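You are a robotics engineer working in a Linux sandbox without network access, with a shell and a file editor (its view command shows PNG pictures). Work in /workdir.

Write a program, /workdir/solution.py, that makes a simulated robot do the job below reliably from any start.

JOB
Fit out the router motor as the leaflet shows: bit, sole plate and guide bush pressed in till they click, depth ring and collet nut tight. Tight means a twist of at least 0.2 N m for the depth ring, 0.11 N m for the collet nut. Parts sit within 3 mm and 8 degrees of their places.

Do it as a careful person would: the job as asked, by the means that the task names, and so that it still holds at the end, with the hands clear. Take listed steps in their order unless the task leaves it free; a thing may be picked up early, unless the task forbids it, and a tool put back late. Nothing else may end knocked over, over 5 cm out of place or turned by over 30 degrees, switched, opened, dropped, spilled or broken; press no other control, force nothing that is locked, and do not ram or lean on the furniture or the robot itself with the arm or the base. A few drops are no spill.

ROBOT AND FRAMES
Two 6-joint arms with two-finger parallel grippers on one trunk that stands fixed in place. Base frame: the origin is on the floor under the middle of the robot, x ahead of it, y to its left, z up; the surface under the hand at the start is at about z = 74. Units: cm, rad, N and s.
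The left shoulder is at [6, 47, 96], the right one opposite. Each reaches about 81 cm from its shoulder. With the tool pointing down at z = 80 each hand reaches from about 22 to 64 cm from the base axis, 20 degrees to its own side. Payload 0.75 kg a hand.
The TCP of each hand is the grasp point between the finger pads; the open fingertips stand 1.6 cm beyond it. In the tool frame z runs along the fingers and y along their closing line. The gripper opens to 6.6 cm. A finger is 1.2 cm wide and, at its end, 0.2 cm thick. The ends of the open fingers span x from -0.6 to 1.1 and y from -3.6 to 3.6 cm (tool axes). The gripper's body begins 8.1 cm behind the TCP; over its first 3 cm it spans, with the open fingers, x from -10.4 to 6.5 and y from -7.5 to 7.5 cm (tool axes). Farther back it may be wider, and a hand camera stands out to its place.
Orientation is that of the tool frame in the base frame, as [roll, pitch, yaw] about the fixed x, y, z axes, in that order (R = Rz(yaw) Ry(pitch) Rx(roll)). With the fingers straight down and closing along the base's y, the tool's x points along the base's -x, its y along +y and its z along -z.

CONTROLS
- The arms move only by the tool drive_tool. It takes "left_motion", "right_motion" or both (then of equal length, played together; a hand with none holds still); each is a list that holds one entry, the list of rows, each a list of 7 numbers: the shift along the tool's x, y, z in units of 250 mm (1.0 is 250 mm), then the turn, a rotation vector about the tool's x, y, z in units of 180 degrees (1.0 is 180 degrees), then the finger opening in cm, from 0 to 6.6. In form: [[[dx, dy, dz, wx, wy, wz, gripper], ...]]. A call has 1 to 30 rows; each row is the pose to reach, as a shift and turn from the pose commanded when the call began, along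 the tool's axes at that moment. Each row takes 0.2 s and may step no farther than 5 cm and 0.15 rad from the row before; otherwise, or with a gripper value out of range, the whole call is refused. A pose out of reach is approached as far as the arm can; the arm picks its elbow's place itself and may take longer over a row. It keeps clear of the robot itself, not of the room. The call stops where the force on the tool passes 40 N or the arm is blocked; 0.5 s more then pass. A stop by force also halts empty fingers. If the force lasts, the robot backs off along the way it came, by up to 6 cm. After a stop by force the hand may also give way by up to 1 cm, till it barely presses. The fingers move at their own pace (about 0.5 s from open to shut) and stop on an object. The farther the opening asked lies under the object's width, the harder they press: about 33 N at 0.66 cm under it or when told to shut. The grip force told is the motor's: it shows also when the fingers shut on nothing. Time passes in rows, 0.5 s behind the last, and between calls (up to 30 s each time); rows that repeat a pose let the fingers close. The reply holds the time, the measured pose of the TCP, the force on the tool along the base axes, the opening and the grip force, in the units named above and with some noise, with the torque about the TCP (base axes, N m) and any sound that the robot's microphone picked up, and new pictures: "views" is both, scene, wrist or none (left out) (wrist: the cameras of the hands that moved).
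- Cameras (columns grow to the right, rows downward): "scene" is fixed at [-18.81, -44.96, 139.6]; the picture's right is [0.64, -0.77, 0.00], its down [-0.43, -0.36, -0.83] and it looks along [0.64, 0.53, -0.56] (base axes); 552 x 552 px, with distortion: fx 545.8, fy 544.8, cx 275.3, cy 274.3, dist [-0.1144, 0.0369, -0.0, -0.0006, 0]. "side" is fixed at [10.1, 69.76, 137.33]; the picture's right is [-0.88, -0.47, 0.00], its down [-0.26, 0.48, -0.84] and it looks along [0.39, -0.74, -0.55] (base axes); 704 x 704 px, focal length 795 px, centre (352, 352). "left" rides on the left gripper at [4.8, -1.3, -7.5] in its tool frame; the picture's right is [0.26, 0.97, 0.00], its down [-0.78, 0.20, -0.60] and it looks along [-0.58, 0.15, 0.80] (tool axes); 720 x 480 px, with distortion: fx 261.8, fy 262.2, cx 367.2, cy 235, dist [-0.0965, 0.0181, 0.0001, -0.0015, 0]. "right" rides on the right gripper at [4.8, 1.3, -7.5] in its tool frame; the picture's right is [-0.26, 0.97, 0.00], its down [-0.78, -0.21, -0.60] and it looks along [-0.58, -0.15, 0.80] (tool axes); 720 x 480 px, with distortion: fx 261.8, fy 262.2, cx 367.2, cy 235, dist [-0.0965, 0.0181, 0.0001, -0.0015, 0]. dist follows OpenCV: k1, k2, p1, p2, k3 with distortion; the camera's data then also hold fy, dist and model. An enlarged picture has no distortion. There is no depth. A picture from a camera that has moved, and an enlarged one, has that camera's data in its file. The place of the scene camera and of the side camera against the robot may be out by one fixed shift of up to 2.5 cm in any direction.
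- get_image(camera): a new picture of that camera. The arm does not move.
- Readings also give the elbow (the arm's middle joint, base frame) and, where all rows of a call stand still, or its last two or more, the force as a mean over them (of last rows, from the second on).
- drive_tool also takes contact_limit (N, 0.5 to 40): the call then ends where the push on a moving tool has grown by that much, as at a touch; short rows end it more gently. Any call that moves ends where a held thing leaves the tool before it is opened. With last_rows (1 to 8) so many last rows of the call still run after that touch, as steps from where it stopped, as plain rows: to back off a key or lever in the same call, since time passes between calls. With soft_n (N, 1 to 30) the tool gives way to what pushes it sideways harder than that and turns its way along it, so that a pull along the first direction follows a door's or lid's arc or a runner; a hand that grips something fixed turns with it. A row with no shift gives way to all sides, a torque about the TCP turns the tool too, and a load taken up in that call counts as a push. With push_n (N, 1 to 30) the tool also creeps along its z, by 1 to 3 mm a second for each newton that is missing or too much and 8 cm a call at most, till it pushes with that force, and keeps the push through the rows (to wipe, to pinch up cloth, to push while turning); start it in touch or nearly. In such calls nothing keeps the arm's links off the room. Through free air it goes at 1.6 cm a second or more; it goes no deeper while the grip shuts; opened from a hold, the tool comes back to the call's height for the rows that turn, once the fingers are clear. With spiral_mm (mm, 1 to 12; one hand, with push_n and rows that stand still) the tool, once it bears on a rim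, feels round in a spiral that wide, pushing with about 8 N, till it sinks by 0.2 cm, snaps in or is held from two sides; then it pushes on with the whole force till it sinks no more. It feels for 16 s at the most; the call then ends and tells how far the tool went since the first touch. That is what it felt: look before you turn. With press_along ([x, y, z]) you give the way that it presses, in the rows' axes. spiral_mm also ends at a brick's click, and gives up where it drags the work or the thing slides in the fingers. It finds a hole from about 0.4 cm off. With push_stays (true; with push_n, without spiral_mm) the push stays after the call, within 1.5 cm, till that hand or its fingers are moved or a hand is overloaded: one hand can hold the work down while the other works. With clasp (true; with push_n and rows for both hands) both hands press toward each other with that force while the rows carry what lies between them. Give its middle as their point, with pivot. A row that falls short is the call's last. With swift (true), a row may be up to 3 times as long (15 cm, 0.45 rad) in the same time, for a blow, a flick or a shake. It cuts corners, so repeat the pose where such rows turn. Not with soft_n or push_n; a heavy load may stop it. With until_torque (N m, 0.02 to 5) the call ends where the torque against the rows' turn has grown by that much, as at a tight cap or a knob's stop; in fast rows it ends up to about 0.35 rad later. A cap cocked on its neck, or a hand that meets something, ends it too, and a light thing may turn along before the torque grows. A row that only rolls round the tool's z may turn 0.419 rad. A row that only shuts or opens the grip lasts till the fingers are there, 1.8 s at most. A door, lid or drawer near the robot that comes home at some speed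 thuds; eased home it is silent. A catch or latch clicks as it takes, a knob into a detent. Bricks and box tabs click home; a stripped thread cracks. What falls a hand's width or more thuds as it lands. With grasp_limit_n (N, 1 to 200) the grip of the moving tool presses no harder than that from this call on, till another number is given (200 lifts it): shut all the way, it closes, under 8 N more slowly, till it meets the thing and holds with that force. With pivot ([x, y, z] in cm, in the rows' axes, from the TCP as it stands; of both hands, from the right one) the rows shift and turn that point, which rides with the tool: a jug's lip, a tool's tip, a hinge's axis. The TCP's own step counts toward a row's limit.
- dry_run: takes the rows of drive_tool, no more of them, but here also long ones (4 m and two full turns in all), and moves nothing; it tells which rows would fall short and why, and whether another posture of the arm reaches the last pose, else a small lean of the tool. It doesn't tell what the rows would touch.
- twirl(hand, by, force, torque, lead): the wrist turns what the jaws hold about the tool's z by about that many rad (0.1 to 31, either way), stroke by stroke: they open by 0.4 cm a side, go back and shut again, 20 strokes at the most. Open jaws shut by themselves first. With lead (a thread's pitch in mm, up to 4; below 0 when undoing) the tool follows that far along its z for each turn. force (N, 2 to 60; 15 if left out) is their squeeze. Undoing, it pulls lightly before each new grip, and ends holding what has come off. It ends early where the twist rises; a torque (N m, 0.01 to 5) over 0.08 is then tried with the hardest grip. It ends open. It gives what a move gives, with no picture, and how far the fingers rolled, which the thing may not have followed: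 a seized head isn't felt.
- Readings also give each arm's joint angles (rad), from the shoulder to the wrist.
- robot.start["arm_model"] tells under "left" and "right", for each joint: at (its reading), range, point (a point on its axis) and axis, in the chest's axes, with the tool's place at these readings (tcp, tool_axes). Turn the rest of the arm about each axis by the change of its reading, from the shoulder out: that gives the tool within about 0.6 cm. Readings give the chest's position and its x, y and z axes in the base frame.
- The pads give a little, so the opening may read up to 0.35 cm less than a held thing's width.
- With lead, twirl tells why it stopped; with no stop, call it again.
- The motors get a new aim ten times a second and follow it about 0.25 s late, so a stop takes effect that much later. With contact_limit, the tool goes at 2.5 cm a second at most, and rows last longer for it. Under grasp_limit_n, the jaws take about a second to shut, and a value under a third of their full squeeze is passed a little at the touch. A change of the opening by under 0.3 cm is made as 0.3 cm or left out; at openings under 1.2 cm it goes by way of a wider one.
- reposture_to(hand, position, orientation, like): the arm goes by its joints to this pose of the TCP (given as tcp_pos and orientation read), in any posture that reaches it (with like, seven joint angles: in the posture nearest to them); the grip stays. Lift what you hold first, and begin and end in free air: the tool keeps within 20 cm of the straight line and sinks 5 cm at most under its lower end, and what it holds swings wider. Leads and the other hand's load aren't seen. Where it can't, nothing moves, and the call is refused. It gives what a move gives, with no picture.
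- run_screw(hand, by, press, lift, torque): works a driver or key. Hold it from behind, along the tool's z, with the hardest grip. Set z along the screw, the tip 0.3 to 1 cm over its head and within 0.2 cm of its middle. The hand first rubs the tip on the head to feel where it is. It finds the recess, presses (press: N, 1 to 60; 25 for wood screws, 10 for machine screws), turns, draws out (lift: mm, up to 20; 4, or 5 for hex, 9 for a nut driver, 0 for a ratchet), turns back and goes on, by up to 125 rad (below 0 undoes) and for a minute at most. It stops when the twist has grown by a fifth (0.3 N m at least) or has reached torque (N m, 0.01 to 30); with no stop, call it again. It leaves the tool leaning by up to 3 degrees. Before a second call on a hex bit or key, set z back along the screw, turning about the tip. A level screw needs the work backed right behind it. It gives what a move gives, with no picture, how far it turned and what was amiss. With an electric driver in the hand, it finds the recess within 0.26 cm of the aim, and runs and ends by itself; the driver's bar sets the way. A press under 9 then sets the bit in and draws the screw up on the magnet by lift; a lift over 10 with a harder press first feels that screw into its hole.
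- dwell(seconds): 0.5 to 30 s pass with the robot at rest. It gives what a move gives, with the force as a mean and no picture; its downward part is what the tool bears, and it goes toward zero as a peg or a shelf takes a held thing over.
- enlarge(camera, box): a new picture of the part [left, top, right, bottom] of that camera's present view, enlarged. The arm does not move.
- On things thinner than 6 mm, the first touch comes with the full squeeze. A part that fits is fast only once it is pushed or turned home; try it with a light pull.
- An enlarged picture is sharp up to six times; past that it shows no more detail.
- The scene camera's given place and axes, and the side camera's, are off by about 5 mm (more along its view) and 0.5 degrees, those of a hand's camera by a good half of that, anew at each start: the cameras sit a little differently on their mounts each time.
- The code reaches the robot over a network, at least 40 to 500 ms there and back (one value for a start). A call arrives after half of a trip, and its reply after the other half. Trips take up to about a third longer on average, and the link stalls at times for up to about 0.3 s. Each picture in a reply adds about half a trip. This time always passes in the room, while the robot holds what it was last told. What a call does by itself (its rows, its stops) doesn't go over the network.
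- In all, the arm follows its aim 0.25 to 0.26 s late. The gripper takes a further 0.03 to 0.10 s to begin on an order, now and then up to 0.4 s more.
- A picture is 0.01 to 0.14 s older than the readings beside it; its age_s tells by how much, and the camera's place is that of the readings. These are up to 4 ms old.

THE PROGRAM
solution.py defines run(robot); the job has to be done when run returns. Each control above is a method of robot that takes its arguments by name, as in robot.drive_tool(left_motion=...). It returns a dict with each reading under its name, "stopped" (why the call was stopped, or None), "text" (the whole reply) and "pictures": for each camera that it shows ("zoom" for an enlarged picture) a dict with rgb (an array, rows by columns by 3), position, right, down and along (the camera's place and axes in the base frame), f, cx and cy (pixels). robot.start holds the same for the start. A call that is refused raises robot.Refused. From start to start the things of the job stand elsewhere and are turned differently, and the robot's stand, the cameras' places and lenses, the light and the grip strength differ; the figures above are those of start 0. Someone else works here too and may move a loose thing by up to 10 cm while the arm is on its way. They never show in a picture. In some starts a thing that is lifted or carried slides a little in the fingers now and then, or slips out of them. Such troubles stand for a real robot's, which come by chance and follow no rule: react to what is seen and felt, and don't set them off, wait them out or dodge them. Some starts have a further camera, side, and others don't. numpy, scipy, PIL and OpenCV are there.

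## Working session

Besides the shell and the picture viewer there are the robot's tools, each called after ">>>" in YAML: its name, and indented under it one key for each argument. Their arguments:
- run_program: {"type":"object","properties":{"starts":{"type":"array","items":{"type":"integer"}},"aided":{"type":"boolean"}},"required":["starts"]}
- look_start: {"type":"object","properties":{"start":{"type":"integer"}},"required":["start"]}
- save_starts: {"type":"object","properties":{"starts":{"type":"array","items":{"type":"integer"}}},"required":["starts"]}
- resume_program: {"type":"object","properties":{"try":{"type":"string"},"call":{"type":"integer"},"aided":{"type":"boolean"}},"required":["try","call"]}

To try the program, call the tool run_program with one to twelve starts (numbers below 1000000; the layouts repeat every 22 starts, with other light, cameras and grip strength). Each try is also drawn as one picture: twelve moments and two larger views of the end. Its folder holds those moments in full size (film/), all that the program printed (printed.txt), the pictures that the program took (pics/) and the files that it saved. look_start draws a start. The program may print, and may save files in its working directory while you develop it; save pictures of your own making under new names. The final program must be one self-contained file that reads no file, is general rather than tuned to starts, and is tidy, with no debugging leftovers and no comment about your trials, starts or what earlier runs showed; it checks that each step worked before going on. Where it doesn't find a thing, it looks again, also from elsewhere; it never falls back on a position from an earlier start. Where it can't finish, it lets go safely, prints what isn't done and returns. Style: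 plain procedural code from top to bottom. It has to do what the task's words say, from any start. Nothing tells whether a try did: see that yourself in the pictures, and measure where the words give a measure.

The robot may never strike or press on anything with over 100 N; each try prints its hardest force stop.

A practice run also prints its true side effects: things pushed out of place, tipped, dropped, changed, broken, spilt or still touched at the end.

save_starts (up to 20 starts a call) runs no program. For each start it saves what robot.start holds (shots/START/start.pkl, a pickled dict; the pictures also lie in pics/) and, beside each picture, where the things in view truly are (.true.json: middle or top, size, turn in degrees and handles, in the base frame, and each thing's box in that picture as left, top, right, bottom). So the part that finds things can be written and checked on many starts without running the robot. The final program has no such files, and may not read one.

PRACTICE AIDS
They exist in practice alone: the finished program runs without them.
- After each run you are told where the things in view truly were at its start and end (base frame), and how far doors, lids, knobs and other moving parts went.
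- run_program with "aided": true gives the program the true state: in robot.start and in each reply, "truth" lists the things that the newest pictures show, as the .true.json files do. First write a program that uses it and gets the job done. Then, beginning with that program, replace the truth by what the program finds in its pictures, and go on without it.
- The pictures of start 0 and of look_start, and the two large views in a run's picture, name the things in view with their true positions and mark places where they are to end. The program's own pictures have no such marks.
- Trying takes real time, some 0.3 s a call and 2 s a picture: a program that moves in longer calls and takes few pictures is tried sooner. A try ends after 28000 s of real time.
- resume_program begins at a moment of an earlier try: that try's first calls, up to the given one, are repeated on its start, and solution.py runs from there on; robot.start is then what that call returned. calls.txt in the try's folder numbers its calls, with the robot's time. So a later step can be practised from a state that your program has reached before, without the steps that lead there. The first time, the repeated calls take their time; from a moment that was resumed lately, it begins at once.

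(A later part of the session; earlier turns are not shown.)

```bash
cd /workdir/dev && cat parts/e_*.py parts/f_*.py
```

```text
# ---------------------------------------------------------------- calibration

def wake(robot):
    for hand in HANDS:
        picture = robot.start["pictures"][hand]
        matrix = np.array([[picture["f"], 0, picture["cx"]], [0, picture.get("fy", picture["f"]), picture["cy"]], [0, 0, 1]])
        arms[hand] = Record(offset=np.zeros(6), sag=SAG, drag=DRAG, grip=OPEN, load=None, mount_error=np.zeros(6),
                            mount=inv(read_pose(robot.start, hand)) @ camera_pose(picture),
                            lens=(matrix, np.array(picture.get("dist", np.zeros(5)), float)))
    note(robot.start)
    for hand in HANDS:
        take_command(robot, hand)


def sight_motor(robot, hand, guess, reach):
    """Looks at the motor near a guessed pose. Returns the view, with what it shows, or None."""
    motor = SHAPES["motor"]
    view = look_at(robot, hand, apply(guess, (0, 0, 7)), 11 + reach / 3)
    middle = frame(apply(guess, motor.middle), view.pose[:3, :3])
    ray = spot(middle) - spot(view.pose)
    options = [frame(farther * ray) @ middle @ turn(Z, roll) @ inv(middle) @ guess
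               for farther in (-0.08, 0, 0.08) for roll in (-0.1, -0.05, 0, 0.05, 0.1)]
    options = sorted((slide(view, motor, pose, reach, [fingers_in(view)]) for pose in options), key=lambda option: -option[1])
    fits = [fit([view], motor, pose, (2, 2, 2, 0.08, 0.08, 0.08), 24, [fingers_in(view)]) for pose, _ in options[:3]]
    pose, found, spread = max(fits, key=lambda result: result[1])
    view.motor, view.spread = inv(view.pose) @ pose, spread
    return view if found > 0.55 else None


def find_motor(robot, hand):
    """Finds the motor by its orange body, from one lookout after another."""
    for y, yaw, tilt in ((16, -30, 35), (24, -50, 40), (10, 0, 25), (20, -20, 50)):
        travel(robot, hand, joints_for(hand, shift(32, y * SIDE[hand], 104) @ leaning(yaw * DEG * SIDE[hand], tilt * DEG)))
        view = take_view(robot, hand, (0, 0, 720, 480))
        orange = cv2.inRange(cv2.cvtColor(view.image.astype(np.uint8), cv2.COLOR_RGB2HSV), (5, 150, 70), (18, 255, 255))
        _, _, stats, centres = cv2.connectedComponentsWithStats(cv2.morphologyEx(orange, cv2.MORPH_OPEN, np.ones((3, 3))))
        places = [on_level(view, centres[k], 80.5) for k in 1 + np.argsort(-stats[1:, cv2.CC_STAT_AREA])[:5]]
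        for x, y, _ in sorted(places, key=lambda place: abs(place[1]))[:3]:
            sighting = sight_motor(robot, hand, shift(x, y, 74), 5)
            if sighting:
                return sighting
    return None


def adjust(sightings):
    """Finds the joint offsets, camera mounts and motor pose that explain all sightings of the motor."""
    pivot = frame(SHAPES["motor"].middle)
    doubts = np.r_[np.tile(np.r_[0.01, 0.01, 0.01, 0.06, 0.02, 0.06, [0.2] * 3, [0.008] * 3], 2), 50, 50, 0.3, 0.05]
    weights = [np.linalg.cholesky(inv(view.spread + np.diag(np.square([0.07] * 3 + [0.003] * 3)))).T for view in sightings]

    def misses(values):
        for hand, own in zip(HANDS, values[:24].reshape(2, 12)):
            arms[hand].q += own[:6] - arms[hand].offset
            arms[hand].offset, arms[hand].mount_error = own[:6].copy(), own[6:].copy()
        fitted["motor"] = shift(*values[24:27] + (48, 0, 74)) @ turn(Z, values[27])
        return np.concatenate([values / doubts] + [weight @ vector_of(inv(fitted["motor"] @ pivot) @ place_view(view).pose @ view.motor @ pivot)
                                                   for view, weight in zip(sightings, weights)])

    misses(least_squares(misses, np.zeros(28), x_scale=doubts, loss="soft_l1", f_scale=2.5).x)


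def calibrate(robot):
    """Views the motor from several postures of each arm, to learn where hands and cameras truly are."""
    sightings = []
    for hand in HANDS:
        park(robot, OTHER[hand])
        first = find_motor(robot, hand)
        if not first:
            return False
        sightings.append(first)
        adjust(sightings)
        for yaw, tilt, roll, away in ((0, 28, 55, 24), (0, 28, -55, 24), (-35, 52, 0, 21), (35, 52, 0, 21), (0, 42, 0, 16), (45, 66, 0, 20)):
            middle = apply(fitted["motor"], (0, 0, 8))
            extra = np.arange(0, 13, 3)
            poses = frame(middle) @ leaning(bearing(hand, middle) + yaw * DEG * SIDE[hand], tilt * DEG) @ turn(Z, roll * DEG) @ shift(z=-away - extra)
            options = joints_for(hand, poses)
            options = options[reachable(options) & (room(hand, options) > 3) & (spot(poses)[:, 2] > 91)]
            if len(options) and travel(robot, hand, options[0]):
                view = sight_motor(robot, hand, fitted["motor"], 4)
                if view:
                    sightings.append(view)
                    adjust(sightings)
    return all(sum(view.hand == hand for view in sightings) >= 3 for hand in HANDS)


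# ---------------------------------------------------------------- finding the parts

CELL = 0.2
MAP_X, MAP_Y = np.arange(18, 92, CELL), np.arange(-52, 56, CELL)
FOOT = {"sole": 1.4, "bit": 0.4, "shield": 0.5}       # above the bench, in rest or block
HEADINGS = range(0, 180, 10)
SOUGHT = {    # the levels of the map that show a thing, the headings tried there, and the turns that they leave open
    "block": ((0.3, 1.1), HEADINGS, (0, 180)), "sole": ((1.7,), HEADINGS, (0,)), "ring": ((0.3, 1.1), (0,), (0,)),
    "base": ((1.7, 3.9, 8.85), HEADINGS, (0, 180)), "nut": ((0.3, 1.1, 1.7), (0,), (0,)), "bush": ((0.3, 1.1), (0,), (0,)),
    "collet": ((0.3, 1.1, 1.7), (0,), (0,))}
LOOKOUTS = ((30, 20, -10, 0), (30, 20, -10, 28), (48, 26, -90, 25), (48, 28, -90, 0), (48, 42, -80, -8), (40, 40, 0, 15))
IN_BLOCK = {"bit": np.eye(4), "shield": shift(y=-5.1) @ turn(Z, np.pi / 2)}
STANDING = (0.6, 0.6, 0.1, 0.005, 0.005, 0.15)        # the doubt about the pose of a thing on the bench
SURE = 0.72                                           # the share of its outline by which a thing is known
bench = Record(clear=None)    # for each cell of the map, how far it is from anything but bare bench


def bare_bench(views):
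    """For each view of one camera, which pixels show the green bench."""
    hues = [cv2.medianBlur(np.log((view.image[..., 1:2] + 4) / (view.image[..., ::2] + 4))[..., [0, 1, 1]], 5)[..., :2] for view in views]
    samples = np.vstack([hue[::8, ::8].reshape(-1, 2) for hue in hues])
    green = np.median(samples[samples[:, 0] > 0.6 * np.percentile(samples[:, 0], 90)], axis=0)
    masks = []
    for view, hue in zip(views, hues):
        mask = (norm(hue - green, axis=2) < 0.17).astype(np.float32)
        usual = cv2.blur(view.image[..., 1] * mask, (61, 61)) / (cv2.blur(mask, (61, 61)) + 1e-6)
        masks.append(mask * (view.image[..., 1] > 0.68 * usual))
    return masks


def filled(views, masks, height):
    """For each cell of the map, how surely it is filled at this height: no view looks through it to the bench."""
    cells = np.stack(np.meshgrid(MAP_X, MAP_Y, bench_height() + height, indexing="ij"), -1)[:, :, 0]
    through = seen = 0
    for view, mask in zip(views, masks):
        at = pixels(view, cells).astype(np.float32)
        through = through + cv2.remap(mask, at, None, cv2.INTER_LINEAR)
        seen = seen + cv2.remap(np.ones_like(mask), at, None, cv2.INTER_LINEAR)
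    return np.exp(-3 * through / (seen + 0.01))


def cell_at(points):
    rows, columns = np.round((points[..., 0] - MAP_X[0]) / CELL), np.round((points[..., 1] - MAP_Y[0]) / CELL)
    return np.clip(rows, 0, len(MAP_X) - 1).astype(int), np.clip(columns, 0, len(MAP_Y) - 1).astype(int)


def place_leaflet(occupied):
    """Finds the leaflet's stand behind the motor, and the wall behind that, by their footprints."""
    front = np.array([(-9.65, y, 0) for y in np.linspace(-20, 20, 21)])
    ends = np.array([(x, y, 0) for x in np.linspace(-8, 0, 5) for y in (-21, 21)])
    inward = np.vstack([np.tile((1, 0, 0), (len(front), 1)), -np.sign(ends) * (0, 1, 0)])
    x, y, yaw = grid(np.arange(14, 30, 0.7), np.arange(-18, 18, 0.7), np.arange(-12, 13, 2) * DEG)
    poses = fitted["motor"] @ shift(x, y) @ turn(Z, yaw)
    inside, outside = (occupied[cell_at(apply(poses, np.vstack([front, ends]) + step * inward))].mean(1) for step in (0.6, -0.6))
    things["leaflet"] = poses[np.argmax(inside - outside)]
    things["wall"] = shift(MAP_X[np.flatnonzero(occupied.mean(1) < 0.7).max()], 0, bench_height())


def screens_for(view, name):
    """What may hide the named thing in a view."""
    return [fingers_in(view)] + [(SHAPES[other], pose) for other, pose in {**things, **fitted}.items() if other not in (name, "wall")]


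def match(views, name, poses, doubt, reach=12):
    """Fits a thing from each of the poses in the views that show it best. Returns the best score and pose."""
    shape, middle = SHAPES[name], apply(poses[0], SHAPES[name].middle)

    def worth(view):
        inside = (abs(pixels(view, middle) - (360, 240)) < (350, 230)).all()
        return inside and len(edges_in_view(view, shape, poses[0], screens_for(view, name))[0])

    views = [view for view in sorted(views, key=worth, reverse=True)[:3] if worth(view)]
    if not views:
        return 0.0, poses[0]
    results = []
    for pose in poses:
        fits = [fit([view], shape, pose, doubt, reach, screens_for(view, name)) for view in views]
        results.append((np.mean([found for _, found, _ in fits]), max(fits, key=lambda result: result[1])[0]))
    return max(results, key=lambda result: result[0])


def standing(pose, name):
    """The pose of a thing that stands upright where the given pose is."""
    return shift(pose[0, 3], pose[1, 3], bench_height() + FOOT.get(name, 0)) @ turn(Z, yaw_of(pose))


def likely_places(fills, name, count):
    """The poses at which the map, level by level, looks most like the thing with free space round it."""
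    shape, (levels, yaws, _) = SHAPES[name], SOUGHT[name]
    span = np.arange(-int(shape.size / CELL) - 7, int(shape.size / CELL) + 8) * CELL
    poses, responses = standing(np.eye(4), name) @ turn(Z, np.array(yaws) * DEG), 0
    for level in levels:
        cells = np.stack(np.meshgrid(span, span, bench_height() + level, indexing="ij"), -1).reshape(-1, 3)
        away = np.array([distances(shape, apply(inv(pose), cells)).reshape(len(span), -1) for pose in poses])
        inside, around = away < 0.05, (away > 0.3) & (away < 1.2)
        responses += np.array([cv2.filter2D(fills[level], -1, a / a.sum() - b / b.sum()) for a, b in zip(inside, around)])
    best, places = responses.max(0), []
    for _ in range(8 * count):
        row, column = np.unravel_index(best.argmax(), best.shape)
        place = shift(MAP_X[row], MAP_Y[column]) @ poses[responses[:, row, column].argmax()]
        cv2.circle(best, (int(column), int(row)), int(shape.size / 2 / CELL) + 3, -9, -1)
        if room_for(np.vstack([spot(place), apply(place, shape.corners)]), 0.0, (name,)) > -0.2:
            places.append(place)
    return places[:count]


def identify(views, wanted):
    """Maps the bench from views of both cameras. Returns, for each wanted thing, its likely places with their scores."""
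    views = sorted(views, key=lambda view: view.hand)
    masks = sum((bare_bench([view for view in views if view.hand == hand]) for hand in HANDS), [])
    fills = {level: filled(views, masks, level) for level in (0.3, 1.1, 1.7, 3.9, 8.85)}
    bench.clear = cv2.distanceTransform((np.minimum(fills[0.3], fills[1.1]) < 0.6).astype(np.uint8), cv2.DIST_L2, 3) * CELL
    place_leaflet(fills[0.3] > 0.7)
    options = {name: [] for name in SOUGHT if name in wanted}
    for name, found in options.items():
        for place in likely_places(fills, name, 6):
            score, pose = match(views, name, place @ turn(Z, np.array(SOUGHT[name][2]) * DEG), STANDING)
            found.append((score, standing(pose, name)))
            if score > SURE:
                things[name] = standing(pose, name)
                break
    return options


def viewpoint(hand, point, distances=(18, 22, 27)):
    """Joint angles from which the hand's camera sees a point on the bench from near by, or None."""
    yaw, tilt, away = grid(bearing(hand, point) + np.arange(-90, 91, 30) * DEG, np.array([0, 15, 30]) * DEG, distances)
    tools = leaning(yaw, tilt)
    sight = (tools @ arms[hand].mount)[:, :3, Z] + (0, 0, -0.4)
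    tools[:, :3, 3] = point - away[:, None] * sight / norm(sight, axis=1)[:, None] - spot(tools @ arms[hand].mount)
    options = joints_for(hand, tools)
    costs = np.where(reachable(options) & (room(hand, options, alone=True) > 3), strain(options) + away / 10, np.inf)
    return options[costs.argmin()] if np.isfinite(costs.min()) else None


def inspect(robot, name, pose):
    """Goes for a close look at a thing that may stand at the pose. Returns the score and its pose."""
    middle = apply(pose, SHAPES[name].middle)
    for hand in sorted(HANDS, key=lambda hand: norm(middle - shoulder(hand))):
        q = viewpoint(hand, middle)
        if q is not None and make_way(robot, hand, q) and travel(robot, hand, q):
            view = look_at(robot, hand, middle, SHAPES[name].size + 1.5)
            start = slide(view, SHAPES[name], pose, 1, screens_for(view, name))[0]
            score, pose = match([view], name, [start], STANDING)
            return score, standing(pose, name)
    return 0.0, pose


def survey(robot, wanted):
    """Looks the bench over from above and notes where the wanted things stand."""
    views = []
    for name in wanted:
        things.pop(name, None)
    for hand in HANDS[::-1]:
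        park(robot, OTHER[hand])
        for x, y, yaw, tilt in LOOKOUTS:
            q = joints_for(hand, shift(x, y * SIDE[hand], 106) @ leaning(yaw * DEG * SIDE[hand], tilt * DEG))
            if reachable(q) and travel(robot, hand, q):
                views += [take_view(robot, hand, window) for window in ((0, 0, 360, 240), (360, 0, 720, 240))]
    for name, options in identify(views, wanted).items():
        for _, pose in sorted(options, key=lambda option: -option[0])[:3]:
            if name not in things:
                score, pose = inspect(robot, name, pose)
                if score > SURE - 0.05:
                    things[name] = pose
    if "sole" in things and "rest" not in things:
        things["rest"] = standing(things["sole"], "rest")
    if "block" in things:
        for name, place in IN_BLOCK.items():
            if name in wanted:
                things[name] = standing(things["block"] @ place, name)
```

```bash
cd /workdir/dev && cat parts/g_*.py parts/h_*.py; cat t3.py off.py; ls; cat x13.py
```

```text
# ---------------------------------------------------------------- choosing grips
# The motor is beyond the reach of an upright hand, so each part is taken with the lean that its seat needs.

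def touches(height, tilts, headings=(0,), pasts=(0,), creep=0.0):
    """Tool poses in a part's frame, with the fingertips' lower corner at the height and so far past the middle."""
    heading, past, tilt = grid(headings, pasts, tilts)
    return turn(Z, heading * DEG) @ shift(past + creep * (tilt - 30), 0, height) @ leaning(0, tilt * DEG) @ shift(-0.75, 0, -1.6)


def grips(height, tilts, headings=(0,), pasts=(0,)):
    """Like touches, but with the middle of the pads on the part at every tilt."""
    return touches(height, tilts, headings, pasts, 0.018)


ROUND = turn(Z, np.arange(0, 360, 10) * DEG)
TILTS = (10, 20, 30, 35, 40, 45, 50, 55, 60)
# on: what a part sits on; seat: where; alike: the least turn in degrees that leaves it looking the same.
# Heights above the seat: hover, to pass over the rest; entry, where it may first catch; loose, where it is let go.
PARTS = {
    "ring": Record(on="motor", seat=(0, 0, 8.57), alike=10, width=5.9, hover=9.3, entry=5.47, loose=0.65, grips=grips(0.35, TILTS)),
    "collet": Record(on="motor", seat=(0, 0, 14.86), alike=10, width=1.2, hover=3.2, entry=1.79, loose=0.55, grips=grips(1.65, TILTS)),
    "nut": Record(on="motor", seat=(0, 0, 15.63), alike=10, width=2.65, hover=3.2, entry=1.6, loose=0.45, grips=grips(0.7, TILTS)),
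    "bit": Record(on="motor", seat=(0, 0, 14.8), alike=10, width=1.0, hover=4.4, entry=2.85, loose=0.6, grips=grips(4.7, TILTS + (65, 70))),
    "base": Record(on="motor", seat=(0, 0, 9.92), alike=360, width=5.85, hover=12.5, entry=4.12, loose=0.15,
                   grips=np.vstack([grips(4.2, range(58, 75, 4), (0, 180)), grips(3.3, range(35, 71, 5), (90, -90))])),
    "shield": Record(on="base", seat=(-2.475, 0, 4.13), alike=180, width=0.3, hover=6.4, entry=4.94, loose=0.7,
                     grips=grips(3.8, TILTS + (65, 70), (90,), (0, -1.3))),
    "sole": Record(on="base", seat=(0, 0, 9.05), alike=180, width=5.82, hover=3.2, entry=0.55, loose=0.2,
                   grips=touches(0.25, TILTS, (90,), (0, -1.5))),
    "bush": Record(on="sole", seat=(0, 0, 0.27), alike=10, width=1.7, hover=3.2, entry=1.95, loose=0.25, grips=grips(0.75, TILTS)),
}
SCREWED = {    # the thread's pitch, the twist (N m) that shows it has come home, and the grips for turning
    "ring": Record(pitch=0.3, twist=0.5, grips=grips(0.3, range(30, 61, 5), pasts=(0.35,))),
    "nut": Record(pitch=0.125, twist=0.4, grips=grips(0.5, range(30, 61, 5), pasts=(0.35,)))}
PRESSED = {    # the height of the face that is pressed, and the opening of the fingers for it
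    "bit": Record(face=6.4, opening=0.0), "sole": Record(face=0.77, opening=3.6), "bush": Record(face=0.39, opening=2.05)}
AT_BENCH = ((0, 0), (0, 2.5), (0, 6), (3, 0))    # how far up and how far back the tool goes from a grip on the bench


def seat_of(name):
    return fitted[PARTS[name].on] @ frame(PARTS[name].seat)


def gape(name):
    return min(OPEN, PARTS[name].width + 1.6)


def effort(hand, tools, ways, opening, name):
    """What it costs to work on the named part from each tool pose: strain and nearness. Infinite if it can't be done."""
    q = joints_for(hand, np.stack([shift(z=up) @ tools @ shift(z=-back) for up, back in ways], -3))
    costs = np.where(reachable(q).all(-1), strain(q).mean(-1), np.inf)
    good = np.isfinite(costs)
    if good.any():
        gaps = room(hand, q[good].reshape(-1, 6), opening, (name,), alone=True).reshape(good.sum(), -1).min(1)
        costs[good] += np.where(gaps > 0.1, 2 * np.maximum(1.2 - gaps, 0) ** 2, np.inf)
    return costs


def best_turns(hand, name, pose, holds, ways, opening):
    """For each way to hold the part at the pose, the least effort, and the pose turned to suit it."""
    poses = pose @ ROUND[::PARTS[name].alike // 10]
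    costs = effort(hand, poses[:, None] @ holds, ways, opening, name)
    return costs.min(0), poses[costs.argmin(0)]


def picking(hand, name):
    return best_turns(hand, name, things[name], PARTS[name].grips, AT_BENCH, gape(name))


def fitting(hand, name, holds):
    part = PARTS[name]
    costs, seats = best_turns(hand, name, seat_of(name), holds, ((part.loose, 0), (part.hover, 0), (part.loose, 3)), part.width + 0.3)
    off_centre = norm((holds @ shift(0.75, 0, 1.6))[:, :2, 3], axis=1)
    upright = np.maximum(-holds[:, 2, 2] - np.cos(35 * DEG), 0)
    return costs + 0.5 * np.maximum(off_centre - 0.6, 0) + 4 * upright, seats


def free_places(name):
    """Places on the bench with room for the part and the hand, the handiest first."""
    places = shift(*grid(np.arange(30, 60, 2.0), np.arange(-36, 40, 2.0)), bench_height())
    gaps = np.minimum(bench.clear[cell_at(spot(places))], room_for(spot(places)[:, None] + (0, 0, 0.5), 0.0, (name,)))
    gaps -= norm(SHAPES[name].corners[:, :2], axis=1).max()
    costs = np.where(gaps > 1, np.hypot(places[:, 0, 3] - 42, abs(places[:, 1, 3]) - 18) - 3 * np.minimum(gaps, 4), np.inf)
    chosen = []
    while len(chosen) < 10 and np.isfinite(costs.min()):
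        chosen.append(places[costs.argmin()])
        costs[norm(spot(places) - spot(chosen[-1]), axis=1) < 7] = np.inf
    return chosen


def best_place(name, holds):
    """Where to set a part down so that it can be taken anew for fitting.

    Holds gives, for each hand, the ways to hold it and their costs. Returns cost, hand, index of the hold and pose.
    """
    part, best = PARTS[name], (np.inf, None, None, None)
    later = {hand: fitting(hand, name, part.grips)[0] for hand in HANDS}
    for place in free_places(name):
        poses = place @ ROUND
        onward = np.min([later[hand] + effort(hand, poses[:, None] @ part.grips, AT_BENCH, gape(name), name) for hand in HANDS], (0, 2))
        onward = np.tile(onward.reshape(-1, part.alike // 10).min(0), 360 // part.alike)
        for hand, (ways, costs) in holds.items():
            totals = costs + effort(hand, poses[:, None] @ ways, AT_BENCH, gape(name), name) + np.minimum(onward, 50)[:, None]
            turned, hold = np.unravel_index(totals.argmin(), totals.shape)
            if totals[turned, hold] < best[0]:
                best = totals[turned, hold], hand, hold, poses[turned]
        if best[0] < min(costs.min() for _, costs in holds.values()) + min(costs.min() for costs in later.values()) + 0.7:
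            break
    return best


def plan(name):
    """Chooses hand and grip for a part. Where no grip serves both bench and motor, also a place to set it down in between."""
    part, picks = PARTS[name], {hand: picking(hand, name) for hand in HANDS}
    totals = {hand: picks[hand][0] + fitting(hand, name, part.grips)[0] for hand in HANDS}
    hand = min(HANDS, key=lambda hand: totals[hand].min())
    cost, hold, place = totals[hand].min(), totals[hand].argmin(), None
    if cost > 4 and name not in IN_BLOCK:
        detour = best_place(name, {hand: (part.grips, picks[hand][0] + 2) for hand in HANDS})
        if detour[0] < cost:
            cost, hand, hold, place = detour
    return Record(cost=cost, hand=hand, grip=part.grips[hold], pose=picks[hand][1][hold], place=place) if np.isfinite(cost) else None


# ---------------------------------------------------------------- picking up and lining up

def stack():
    """The motor with all that is fitted on it, as one shape."""
    edges, solids = [], []
    for name, pose in fitted.items():
        at = inv(fitted["motor"]) @ pose
        edges += [(kind, apply(at, start), *([apply(at, sizes[0])] if kind == "line" else sizes)) for kind, start, *sizes in SHAPES[name].edges]
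        solids += [Record(corners=apply(at, solid.corners), planes=solid.planes @ inv(at), bore=solid.bore, radius=solid.radius,
                          centre=apply(at, (*solid.centre, 0))[:2]) for solid in SHAPES[name].solids]
    return shape(edges, solids)


def both_fingers():
    return [(finger_shape(arm.opening), tool_at(hand)) for hand, arm in arms.items()]


def look_again(robot, hand, name, pose, reach):
    """Finds a part that stands before the hand. Returns the share of its outline that shows, and its pose."""
    shape = SHAPES[name]
    view = look_at(robot, hand, apply(pose, shape.middle), shape.size + reach)
    screens = screens_for(view, name)
    pose, found, _ = fit([view], shape, slide(view, shape, pose, reach, screens)[0], (0.3, 0.3, 0.3, 0.005, 0.005, 0.1), 16, screens)
    return found, frame(spot(pose)) @ turn(Z, yaw_of(pose))


def look_at_load(robot, hand):
    """Finds the held part in the hand's own camera. Returns the share of its outline that shows."""
    arm, (name, held) = arms[hand], arms[hand].load
    shape, pose = SHAPES[name], tool_at(hand) @ held
    view = look_at(robot, hand, apply(pose, shape.middle), shape.size + 0.5)
    screens = [fingers_in(view)]
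    pose, found, _ = fit([view], shape, slide(view, shape, pose, 0.4, screens)[0], (0.15, 0.15, 0.15, 0.05, 0.05, 0.05), 24, screens)
    arm.load = name, inv(view.tool) @ pose
    return found


def pick(robot, hand, name, grip, pose):
    """Takes a part that stands at the pose, and lifts it clear."""
    arm, above = arms[hand], joints_for(hand, pose @ grip @ shift(z=-6))
    arm.grip = gape(name)
    if not (make_way(robot, hand, above) and travel(robot, hand, above)):
        return False
    for back, reach in ((3, 1.5), (1.2, 0.4)):
        found, seen = look_again(robot, hand, name, pose, reach)
        say('look', round(found, 2), pv(inv(pose) @ seen))
        if found < 0.55:
            return False
        pose = seen
        go_straight(robot, hand, pose @ grip @ shift(z=-back), pace=0.5)
    approach(robot, hand, pose @ grip, (pose @ grip)[:3, Z], 0.25)
    say('at grip', pv(inv(pose @ grip) @ tool_at(hand)))
    opening = set_grip(robot, hand, 0)
    say('opening', opening, DEV.last[hand + '_grasp_force'], pv(inv(pose @ grip) @ tool_at(hand)))
    arm.load = name, inv(tool_at(hand)) @ pose
    go_straight(robot, hand, shift(z=4) @ tool_at(hand), pace=0.5)
    del things[name]
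    found = look_at_load(robot, hand)
    say('held', round(found, 2), pv(grip @ arm.load[1]), arm.opening)
    return True


def watch_from(hand, point, work):
    """Joint angles from which a hand sees a point square to the other's view, as that one takes the joint angles in work."""
    other = OTHER[hand]
    yaw, tilt, away = grid(np.arange(-150, 151, 10) * DEG, np.array([40, 50, 60]) * DEG, (17, 20, 24))
    tools = leaning(yaw, tilt)
    sights = leaning(yaw, tilt + 12 * DEG)[:, :3, Z]
    eyes = point - away[:, None] * sights
    tools[:, :3, 3] = eyes - spot(tools @ arms[hand].mount)
    options = joints_for(hand, tools)
    good = np.flatnonzero(reachable(options))
    options, eyes, away, yaw = options[good], eyes[good], away[good], yaw[good]
    points, radii = arm_spheres(hand, options, arms[hand].opening)
    gaps = np.min([room(hand, options, alone=True)] + [room_between(points, radii, other, q) - 1.5 for q in work], 0)
    centres, sizes = arm_spheres(other, work[0], arms[other].opening)
    rays = eyes[:, None] + np.linspace(0, 0.85, 12)[:, None] * (point - eyes)[:, None]
    clear = (norm(rays[:, :, None] - centres[sizes > 0], axis=-1) - sizes[sizes > 0]).min((1, 2))
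    across = point - spot(tool_at(other, work[0]) @ arms[other].mount)
    costs = strain(options) + away / 10 + 4 * np.cos(yaw - np.arctan2(across[1], across[0])) ** 2 + np.maximum(4 - gaps, 0) ** 2 / 4
    costs[(gaps < 1.5) | (clear < 1.5)] = np.inf
    return options[costs.argmin()] if np.isfinite(costs.min()) else None


def view_of_stack(robot, hand, point, radius, screens):
    """A view of the work whose pose is set right by the fitted parts that it shows."""
    view, whole = look_at(robot, hand, point, radius), stack()
    start = slide(view, whole, fitted["motor"], 0.35, screens)[0]
    seen, view.found, _ = fit([view], whole, start, (0.15, 0.15, 0.15, 0.006, 0.006, 0.006), 12, screens)
    view.pose = fitted["motor"] @ inv(seen) @ view.pose
    view.moved = apply(seen @ inv(fitted["motor"]), point) - point
    return view


def measure(robot, hand):
    """Finds the held part against the fitted ones, with both cameras. Returns the share of its outline that shows."""
    arm, (name, held) = arms[hand], arms[hand].load
    shape, pose = SHAPES[name], tool_at(hand) @ held
    point = (apply(pose, shape.middle) + spot(pose)) / 2 - (0, 0, 0.5)
    views = [view_of_stack(robot, viewer, point, max(shape.size + 0.3, 2.6), both_fingers() + [(shape, pose)]) for viewer in HANDS]
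    screens = both_fingers() + [(stack(), fitted["motor"])]
    pose, found, _ = fit(views, shape, pose, (0.15, 0.15, 0.15, 0.05, 0.05, 0.05), 24, screens)
    DEV.log.append(dict(kind='measure', views=[v.index for v in views], poses=[v.pose for v in views], name=name, pose=pose, fingers=[(a.opening, tool_at(h)) for h, a in arms.items()], fitted=dict(fitted)))
    say('measure %.2f' % found, pv(inv(seat_of(name)) @ pose), 'slip', pv(inv(tool_at(hand) @ held) @ pose), [(round(v.found, 2), v.moved.round(2)) for v in views])
    arm.load = name, inv(tool_at(hand)) @ pose
    return found


def locate(robot, hand, name, doubt=(0.03, 0.03, 0.3, 0.02, 0.02, 0.001)):
    """Finds a part that sits on the motor. Returns the share of its outline that shows, and its pose."""
    shape, pose = SHAPES[name], fitted.pop(name)
    view = view_of_stack(robot, hand, apply(pose, shape.middle), max(shape.size + 0.8, 3), both_fingers() + [(shape, pose)])
    screens = both_fingers() + [(stack(), fitted["motor"])]
    fits = [fit([view], shape, pose @ shift(z=up), doubt, 12, screens) for up in (-0.3, -0.15, 0, 0.15, 0.3)]
    seen, found, _ = max(fits, key=lambda result: result[1])
    DEV.log.append(dict(kind='measure', views=[view.index], poses=[view.pose], name=name, pose=seen, fingers=[(a.opening, tool_at(h)) for h, a in arms.items()], fitted=dict(fitted)))
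    fitted[name] = pose
    return found, seen


def insert(robot, hand, name, seat, depth):
    """Carries the held part over its seat, lines it up and lowers it to a height above the seat. Returns the height reached."""
    arm, part = arms[hand], PARTS[name]

    def tool_for(height):
        return seat @ shift(z=height) @ inv(arm.load[1])

    hover = max(part.entry, stack_top() - seat[2, 3]) + 1.8
    work = joints_for(hand, np.array([tool_for(height) for height in (part.entry, hover, depth)]))
    post = watch_from(OTHER[hand], spot(seat) + (0, 0, part.entry), work)
    if post is None or not (make_way(robot, hand, work[1]) and travel(robot, hand, work[1]) and travel(robot, OTHER[hand], post)):
        return None
    for _ in range(5):
        measure(robot, hand)
        go_straight(robot, hand, tool_for(part.entry + 1.2), pace=0.4)
        measure(robot, hand)
        short = approach(robot, hand, tool_for(max(depth, part.entry - 0.6)))
        say('short', short, (100 * DEV.extra['trace'][-10:, :2]).round().T, arm.force)
        if short < 0.2:
            break
        measure(robot, hand)
        go_straight(robot, hand, shift(z=1.5) @ tool_at(hand), pace=0.4, free=False)
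    short = approach(robot, hand, tool_for(depth), step=0.25)
    say('short', short, arm.force)
    measure(robot, hand)
    return (inv(seat) @ tool_at(hand) @ arm.load[1])[2, 3]


def let_go(robot, hand, name):
    """Opens the fingers just enough and draws them back."""
    arms[hand].load = None
    set_grip(robot, hand, gape(name))
    go_straight(robot, hand, tool_at(hand) @ shift(z=-5), pace=0.4, free=False)


def twist_on(hand):
    """The torque with which the hand turns clockwise about the motor's axis."""
    arm = arms[hand]
    return arm.torque[Z] + np.cross(spot(tool_at(hand)) - spot(fitted["motor"]), arm.force)[Z] / 100


def longest_stroke(name):
    """The hand, grip and falling headings for the longest easy turn round a part on the motor."""
    headings, best = np.arange(150, -151, -5) * DEG, (-np.inf,)
    for hand, grip in product(HANDS, PARTS[name].turning):
        tools = fitted[name] @ turn(Z, headings) @ grip
        costs = effort(hand, np.stack([tools, shift(z=1.4) @ tools], 1), gape(name), (name,))
        for first in range(len(headings) - 8):
            for last in range(first + 8, min(first + 25, len(headings))):
                worth = (last - first) / 8 - costs[first:last + 1].max()
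                if worth > best[0]:
                    best = worth, hand, grip, headings[first], headings[last]
    return best[1:]


def screw_down(robot, name):
    """Turns a part down its thread stroke by stroke, till it has come home and holds the twist."""
    part = PARTS[name]
    hand, grip, first, last = longest_stroke(name)
    say('stroke', hand, np.degrees([np.pi - lean_of(grip), first, last]))

    def tools(heading, up=0.0):
        return fitted[name] @ shift(z=up) @ turn(Z, heading) @ grip

    park(robot, OTHER[hand])
    arms[hand].grip = gape(name)
    if not travel(robot, hand, joints_for(hand, tools(first, 1.4))):
        return False
    for _ in range(30):
        found, seen = locate(robot, hand, name)
        left = (inv(seat_of(name)) @ seen)[2, 3]
        fitted[name] = seat_of(name) @ shift(z=left)
        approach(robot, hand, tools(first), step=0.4)
        set_grip(robot, hand, 0)
        heading, tight, line = first, False, ''
        while heading > last + 0.01 and not tight:
            way = np.linspace(heading, max(last, heading - (0.45 if left > 0.6 * part.pitch else 0.14)), 5)[1:]
            heading = way[-1]
            tight = not follow(robot, hand, joints_for(hand, tools(way, (way - first) * part.pitch / (2 * np.pi))), free=False, rest=False)[1]
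            tight |= twist_on(hand) > part.twist
            line += ' %.2f' % twist_on(hand)
        say('left %.3f found %.2f open %.2f' % (left, found, arms[hand].opening), line)
        rest(robot, hand)
        set_grip(robot, hand, gape(name))
        if tight:
            break
        way = np.r_[heading, np.linspace(heading, first, 16)]
        follow(robot, hand, joints_for(hand, tools(way, np.r_[1.0, np.full(16, 1.4)])))
    let_go(robot, hand, name)
    found, seen = locate(robot, hand, name)
    say('final', found, pv(inv(seat_of(name)) @ seen))
    fitted[name] = seat_of(name)
    return tight
from off import *
import time
load('010_start7')
J=pickle.load(open('/workdir/tmp/jigs.pkl','rb'))
def setup(s):
    things.clear(); fitted.clear(); things.update(truth(s))
    fitted['motor']=shift(J[s][0]-.3,J[s][1],74)
    things.setdefault('leaflet',fitted['motor']@shift(18,0))
    things['wall']=shift(things['leaflet'][0,3]+11,0,74)
    things['rest']=standing(things['sole'],'rest')
    bench.clear=np.minimum(np.maximum(MAP_X-(J[s][0]-22),0),9)[:,None]+0*MAP_Y
def d(p): return '%s%2.0f/%.1f'%(p.hand[0],np.degrees(np.pi-lean_of(p.grip)),p.cost)
if __name__=='__main__':
  for s in (map(int,sys.argv[1:]) if sys.argv[1:] else range(22)):
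    setup(s); out=''; t=time.time()
    for name in PARTS:
        p=plan(name); out+=' %s:'%name
        if p and p.place is not None:
            out+=d(p)+'>(%.0f,%.0f,%.0f)>'%(*spot(p.place)[:2],np.degrees(yaw_of(p.place))); things[name]=p.place; p=plan(name)
        out+=d(p) if p else '------'
        fitted[name]=seat_of(name); del things[name]
    print('%2d'%s,out,'%.0fs'%(time.time()-t),flush=True)
import sys,pickle,re,glob,importlib
sys.path.insert(0,'/workdir/dev')
import sol
from sol import *
from plot import grid as mosaic, plot
import cam
np.set_printoptions(suppress=True,precision=3,linewidth=220)
NAMES={'collet':'collet','base':'router base','shield':'chip shield','ring':'depth ring','nut':'collet nut','bit':'template bit','sole':'sole plate','bush':'guide bush','block':'collet block','leaflet':'leaflet'}
FOOT={'shield':74.5,'bit':74.4,'sole':75.4}
def truth(s):
    th=cam.truth(s%22); out={}
    for k,n in NAMES.items():
        if n in th:
            t=th[n]; out[k]=shift(*t['centre'][:2],FOOT.get(k,74.))@turn(Z,(t['yaw']+90)*DEG)
    return out
def load(run):
    d=pickle.load(open(glob.glob('/workdir/runs/%s/dump.pkl'%run)[0],'rb'))
    for k in ('arms','things','fitted'): getattr(sol,k).clear(); getattr(sol,k).update(d[k])
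    V=[]
    for v in d['views']:
        v=Record(**v); v.image=cv2.imdecode(v.png,1).astype(np.float32); v.slopes=None; v.tag=getattr(v,'tag',''); V.append(v)
    return V,d['log']
sol.say=lambda *a:None
def pv(T): v=vector_of(T); return np.r_[v[:3].round(2),np.degrees(v[3:]).round(1)]
def bgr(v,scale=1): return cv2.resize(np.clip(v.image[:,:,::-1],0,255).astype(np.uint8),None,fx=scale,fy=scale,interpolation=cv2.INTER_CUBIC if scale>1 else cv2.INTER_AREA)
def draw(v,shape,T,screens=(),im=None,scale=1):
    if im is None: im=bgr(v,scale)
    P,uv,n=edges_in_view(v,shape,T,screens)
    if len(uv):
        o,w=changes_across(v,uv,n,4); k=(w*np.exp(-.5*o**2)).sum(1)
        for p,a in zip(uv,k): cv2.circle(im,tuple(int(x) for x in ((p+.5)*scale-.5)*16),16,(0,255,0) if a>.15 else (255,0,255),-1,cv2.LINE_AA,4)
    return im
def save(ims,n,name='a',flip=True): cv2.imwrite('/workdir/tmp/%s.png'%name,mosaic([np.ascontiguousarray(i[::-1,::-1]) if flip else i for i in ims],n))
def show_measures(run,picks,scale=1,raw=False):
    V,log=load(run); ims=[]
    M=[l for l in log if l['kind']=='measure']
    for k in picks:
        l=M[k]; fitted.clear(); fitted.update(l['fitted']); st=stack(); F=[(finger_shape(o),T) for o,T in l['fingers']]
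        for i,P in zip(l['views'],l['poses']):
            v=V[i]; v.pose=P
            if raw: ims.append(bgr(v,scale)); continue
            im=draw(v,st,fitted['motor'],F+[(SHAPES[l['name']],l['pose'])],scale=scale)
            ims.append(draw(v,SHAPES[l['name']],l['pose'],F+[(st,fitted['motor'])],im,scale))
    save(ims,2)
def edge_offsets(run,picks=None,name=None,shape=None,refit=True,reach=8):
    """per-edge signed offsets (cm) between model and picture, by parameter"""
    V,log=load(run); M=[l for l in log if l['kind']=='measure' and (name is None or l['name']==name)]
    out=[]
    for l in (M if picks is None else [M[k] for k in picks]):
        fitted.clear(); fitted.update(l['fitted']); st=stack(); F=[(finger_shape(o),T) for o,T in l['fingers']]
        vs=[]
        for i,P in zip(l['views'],l['poses']): v=V[i]; v.pose=P; vs.append(v)
        out.append((vs,l['pose'],F+[(st,fitted['motor'])]))
    return out
def tune(cases,make,x0,steps,rounds=3):
    x=np.array(x0,float)
    def score(x):
        sh=make(*x); return np.mean([fit(vs,sh,T,(.1,.1,.1,.03,.03,.03),6,sc)[1] for vs,T,sc in cases])
    best=score(x); print(x,best)
    for r in range(rounds):
        for j,st in enumerate(steps):
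            for sg in (1,-1):
                while st:
                    y=x.copy(); y[j]+=sg*st/1.6**r; s=score(y)
                    if s>best+1e-4: x,best=y,s
                    else: break
        print(x,best)
    return x
ba.py
base.py
build.py
cam.py
ds0.py
exp1.py
exp2.py
exp3.py
fit.py
hooks.py
kin.py
models.py
off.py
parts
plot.py
sol.py
t.py
t2.py
t3.py
t4.py
t5.py
t6.py
t7.py
x1.py
x10.py
x11.py
x12.py
x13.py
x14.py
x15.py
x2.py
x3.py
x4.py
x5.py
x6.py
x7.py
x8.py
x9.py
def press(robot,hand,name):
    a=arms[hand]; T0=tool_at(hand); want=np.zeros(3)
    for F in range(4,33,2):
        want+=0.5*((0,0,F)-a.force)
        goal=shift(z=tool_at(hand)[2,3]-T0[2,3])@T0
        q=joints_for(hand,goal)
        told,ok=send(robot,hand,[tool_at(hand,q-a.offset-a.sag+yielding(hand,q,-want))]*2)
        say(F,want,a.force,pv(inv(frame(spot(T0)))@tool_at(hand)@inv(frame((0,0,0),T0[:3,:3]))),a.opening)
        if 'snap' in told or not ok: break
    rest(robot,hand)
def experiment(robot):
    name='sole'; hand='left'; a=arms[hand]
    grip=inv(seat_of(name))@tool_at(hand)
    let_go(robot,hand,name); fitted[name]=seat_of(name)@shift(z=0.17)
    for h in HANDS: f,T=locate(robot,h,name); say(f,pv(inv(fitted['base'])@T))
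    say(true(robot,'sole plate'))
    G=fitted[name]@turn(Z,np.pi)@grips(0.77,0,[40],(90,))[0]
    a.grip=3.6
    go_straight(robot,hand,shift(z=1.5)@G,pace=.5)
    approach(robot,hand,shift(z=-.1)@G)
    press(robot,hand,name)
    go_straight(robot,hand,shift(z=2)@G,pace=.5)
    fitted[name]=seat_of(name)
    for h in HANDS: f,T=locate(robot,h,name); say(f,pv(inv(fitted['base'])@T))
    say(true(robot,'sole plate'))
    checkpoint('sole')
    name='bush'
    hand,grip,pose,seat=choose(name)
    pick(robot,hand,name,grip,pose)
    checkpoint('bush_held')
    z=insert(robot,hand,name,seat,0.15); say('height',z, true(robot,'guide bush'))
    checkpoint('bush_in')
    press(robot,hand,name)
    let_go(robot,hand,name); fitted[name]=seat_of(name)
    for h in HANDS: f,T=locate(robot,h,name); say(f,pv(inv(fitted['sole'])@T))
    checkpoint('bush')
    for h in HANDS: park(robot,h)
```

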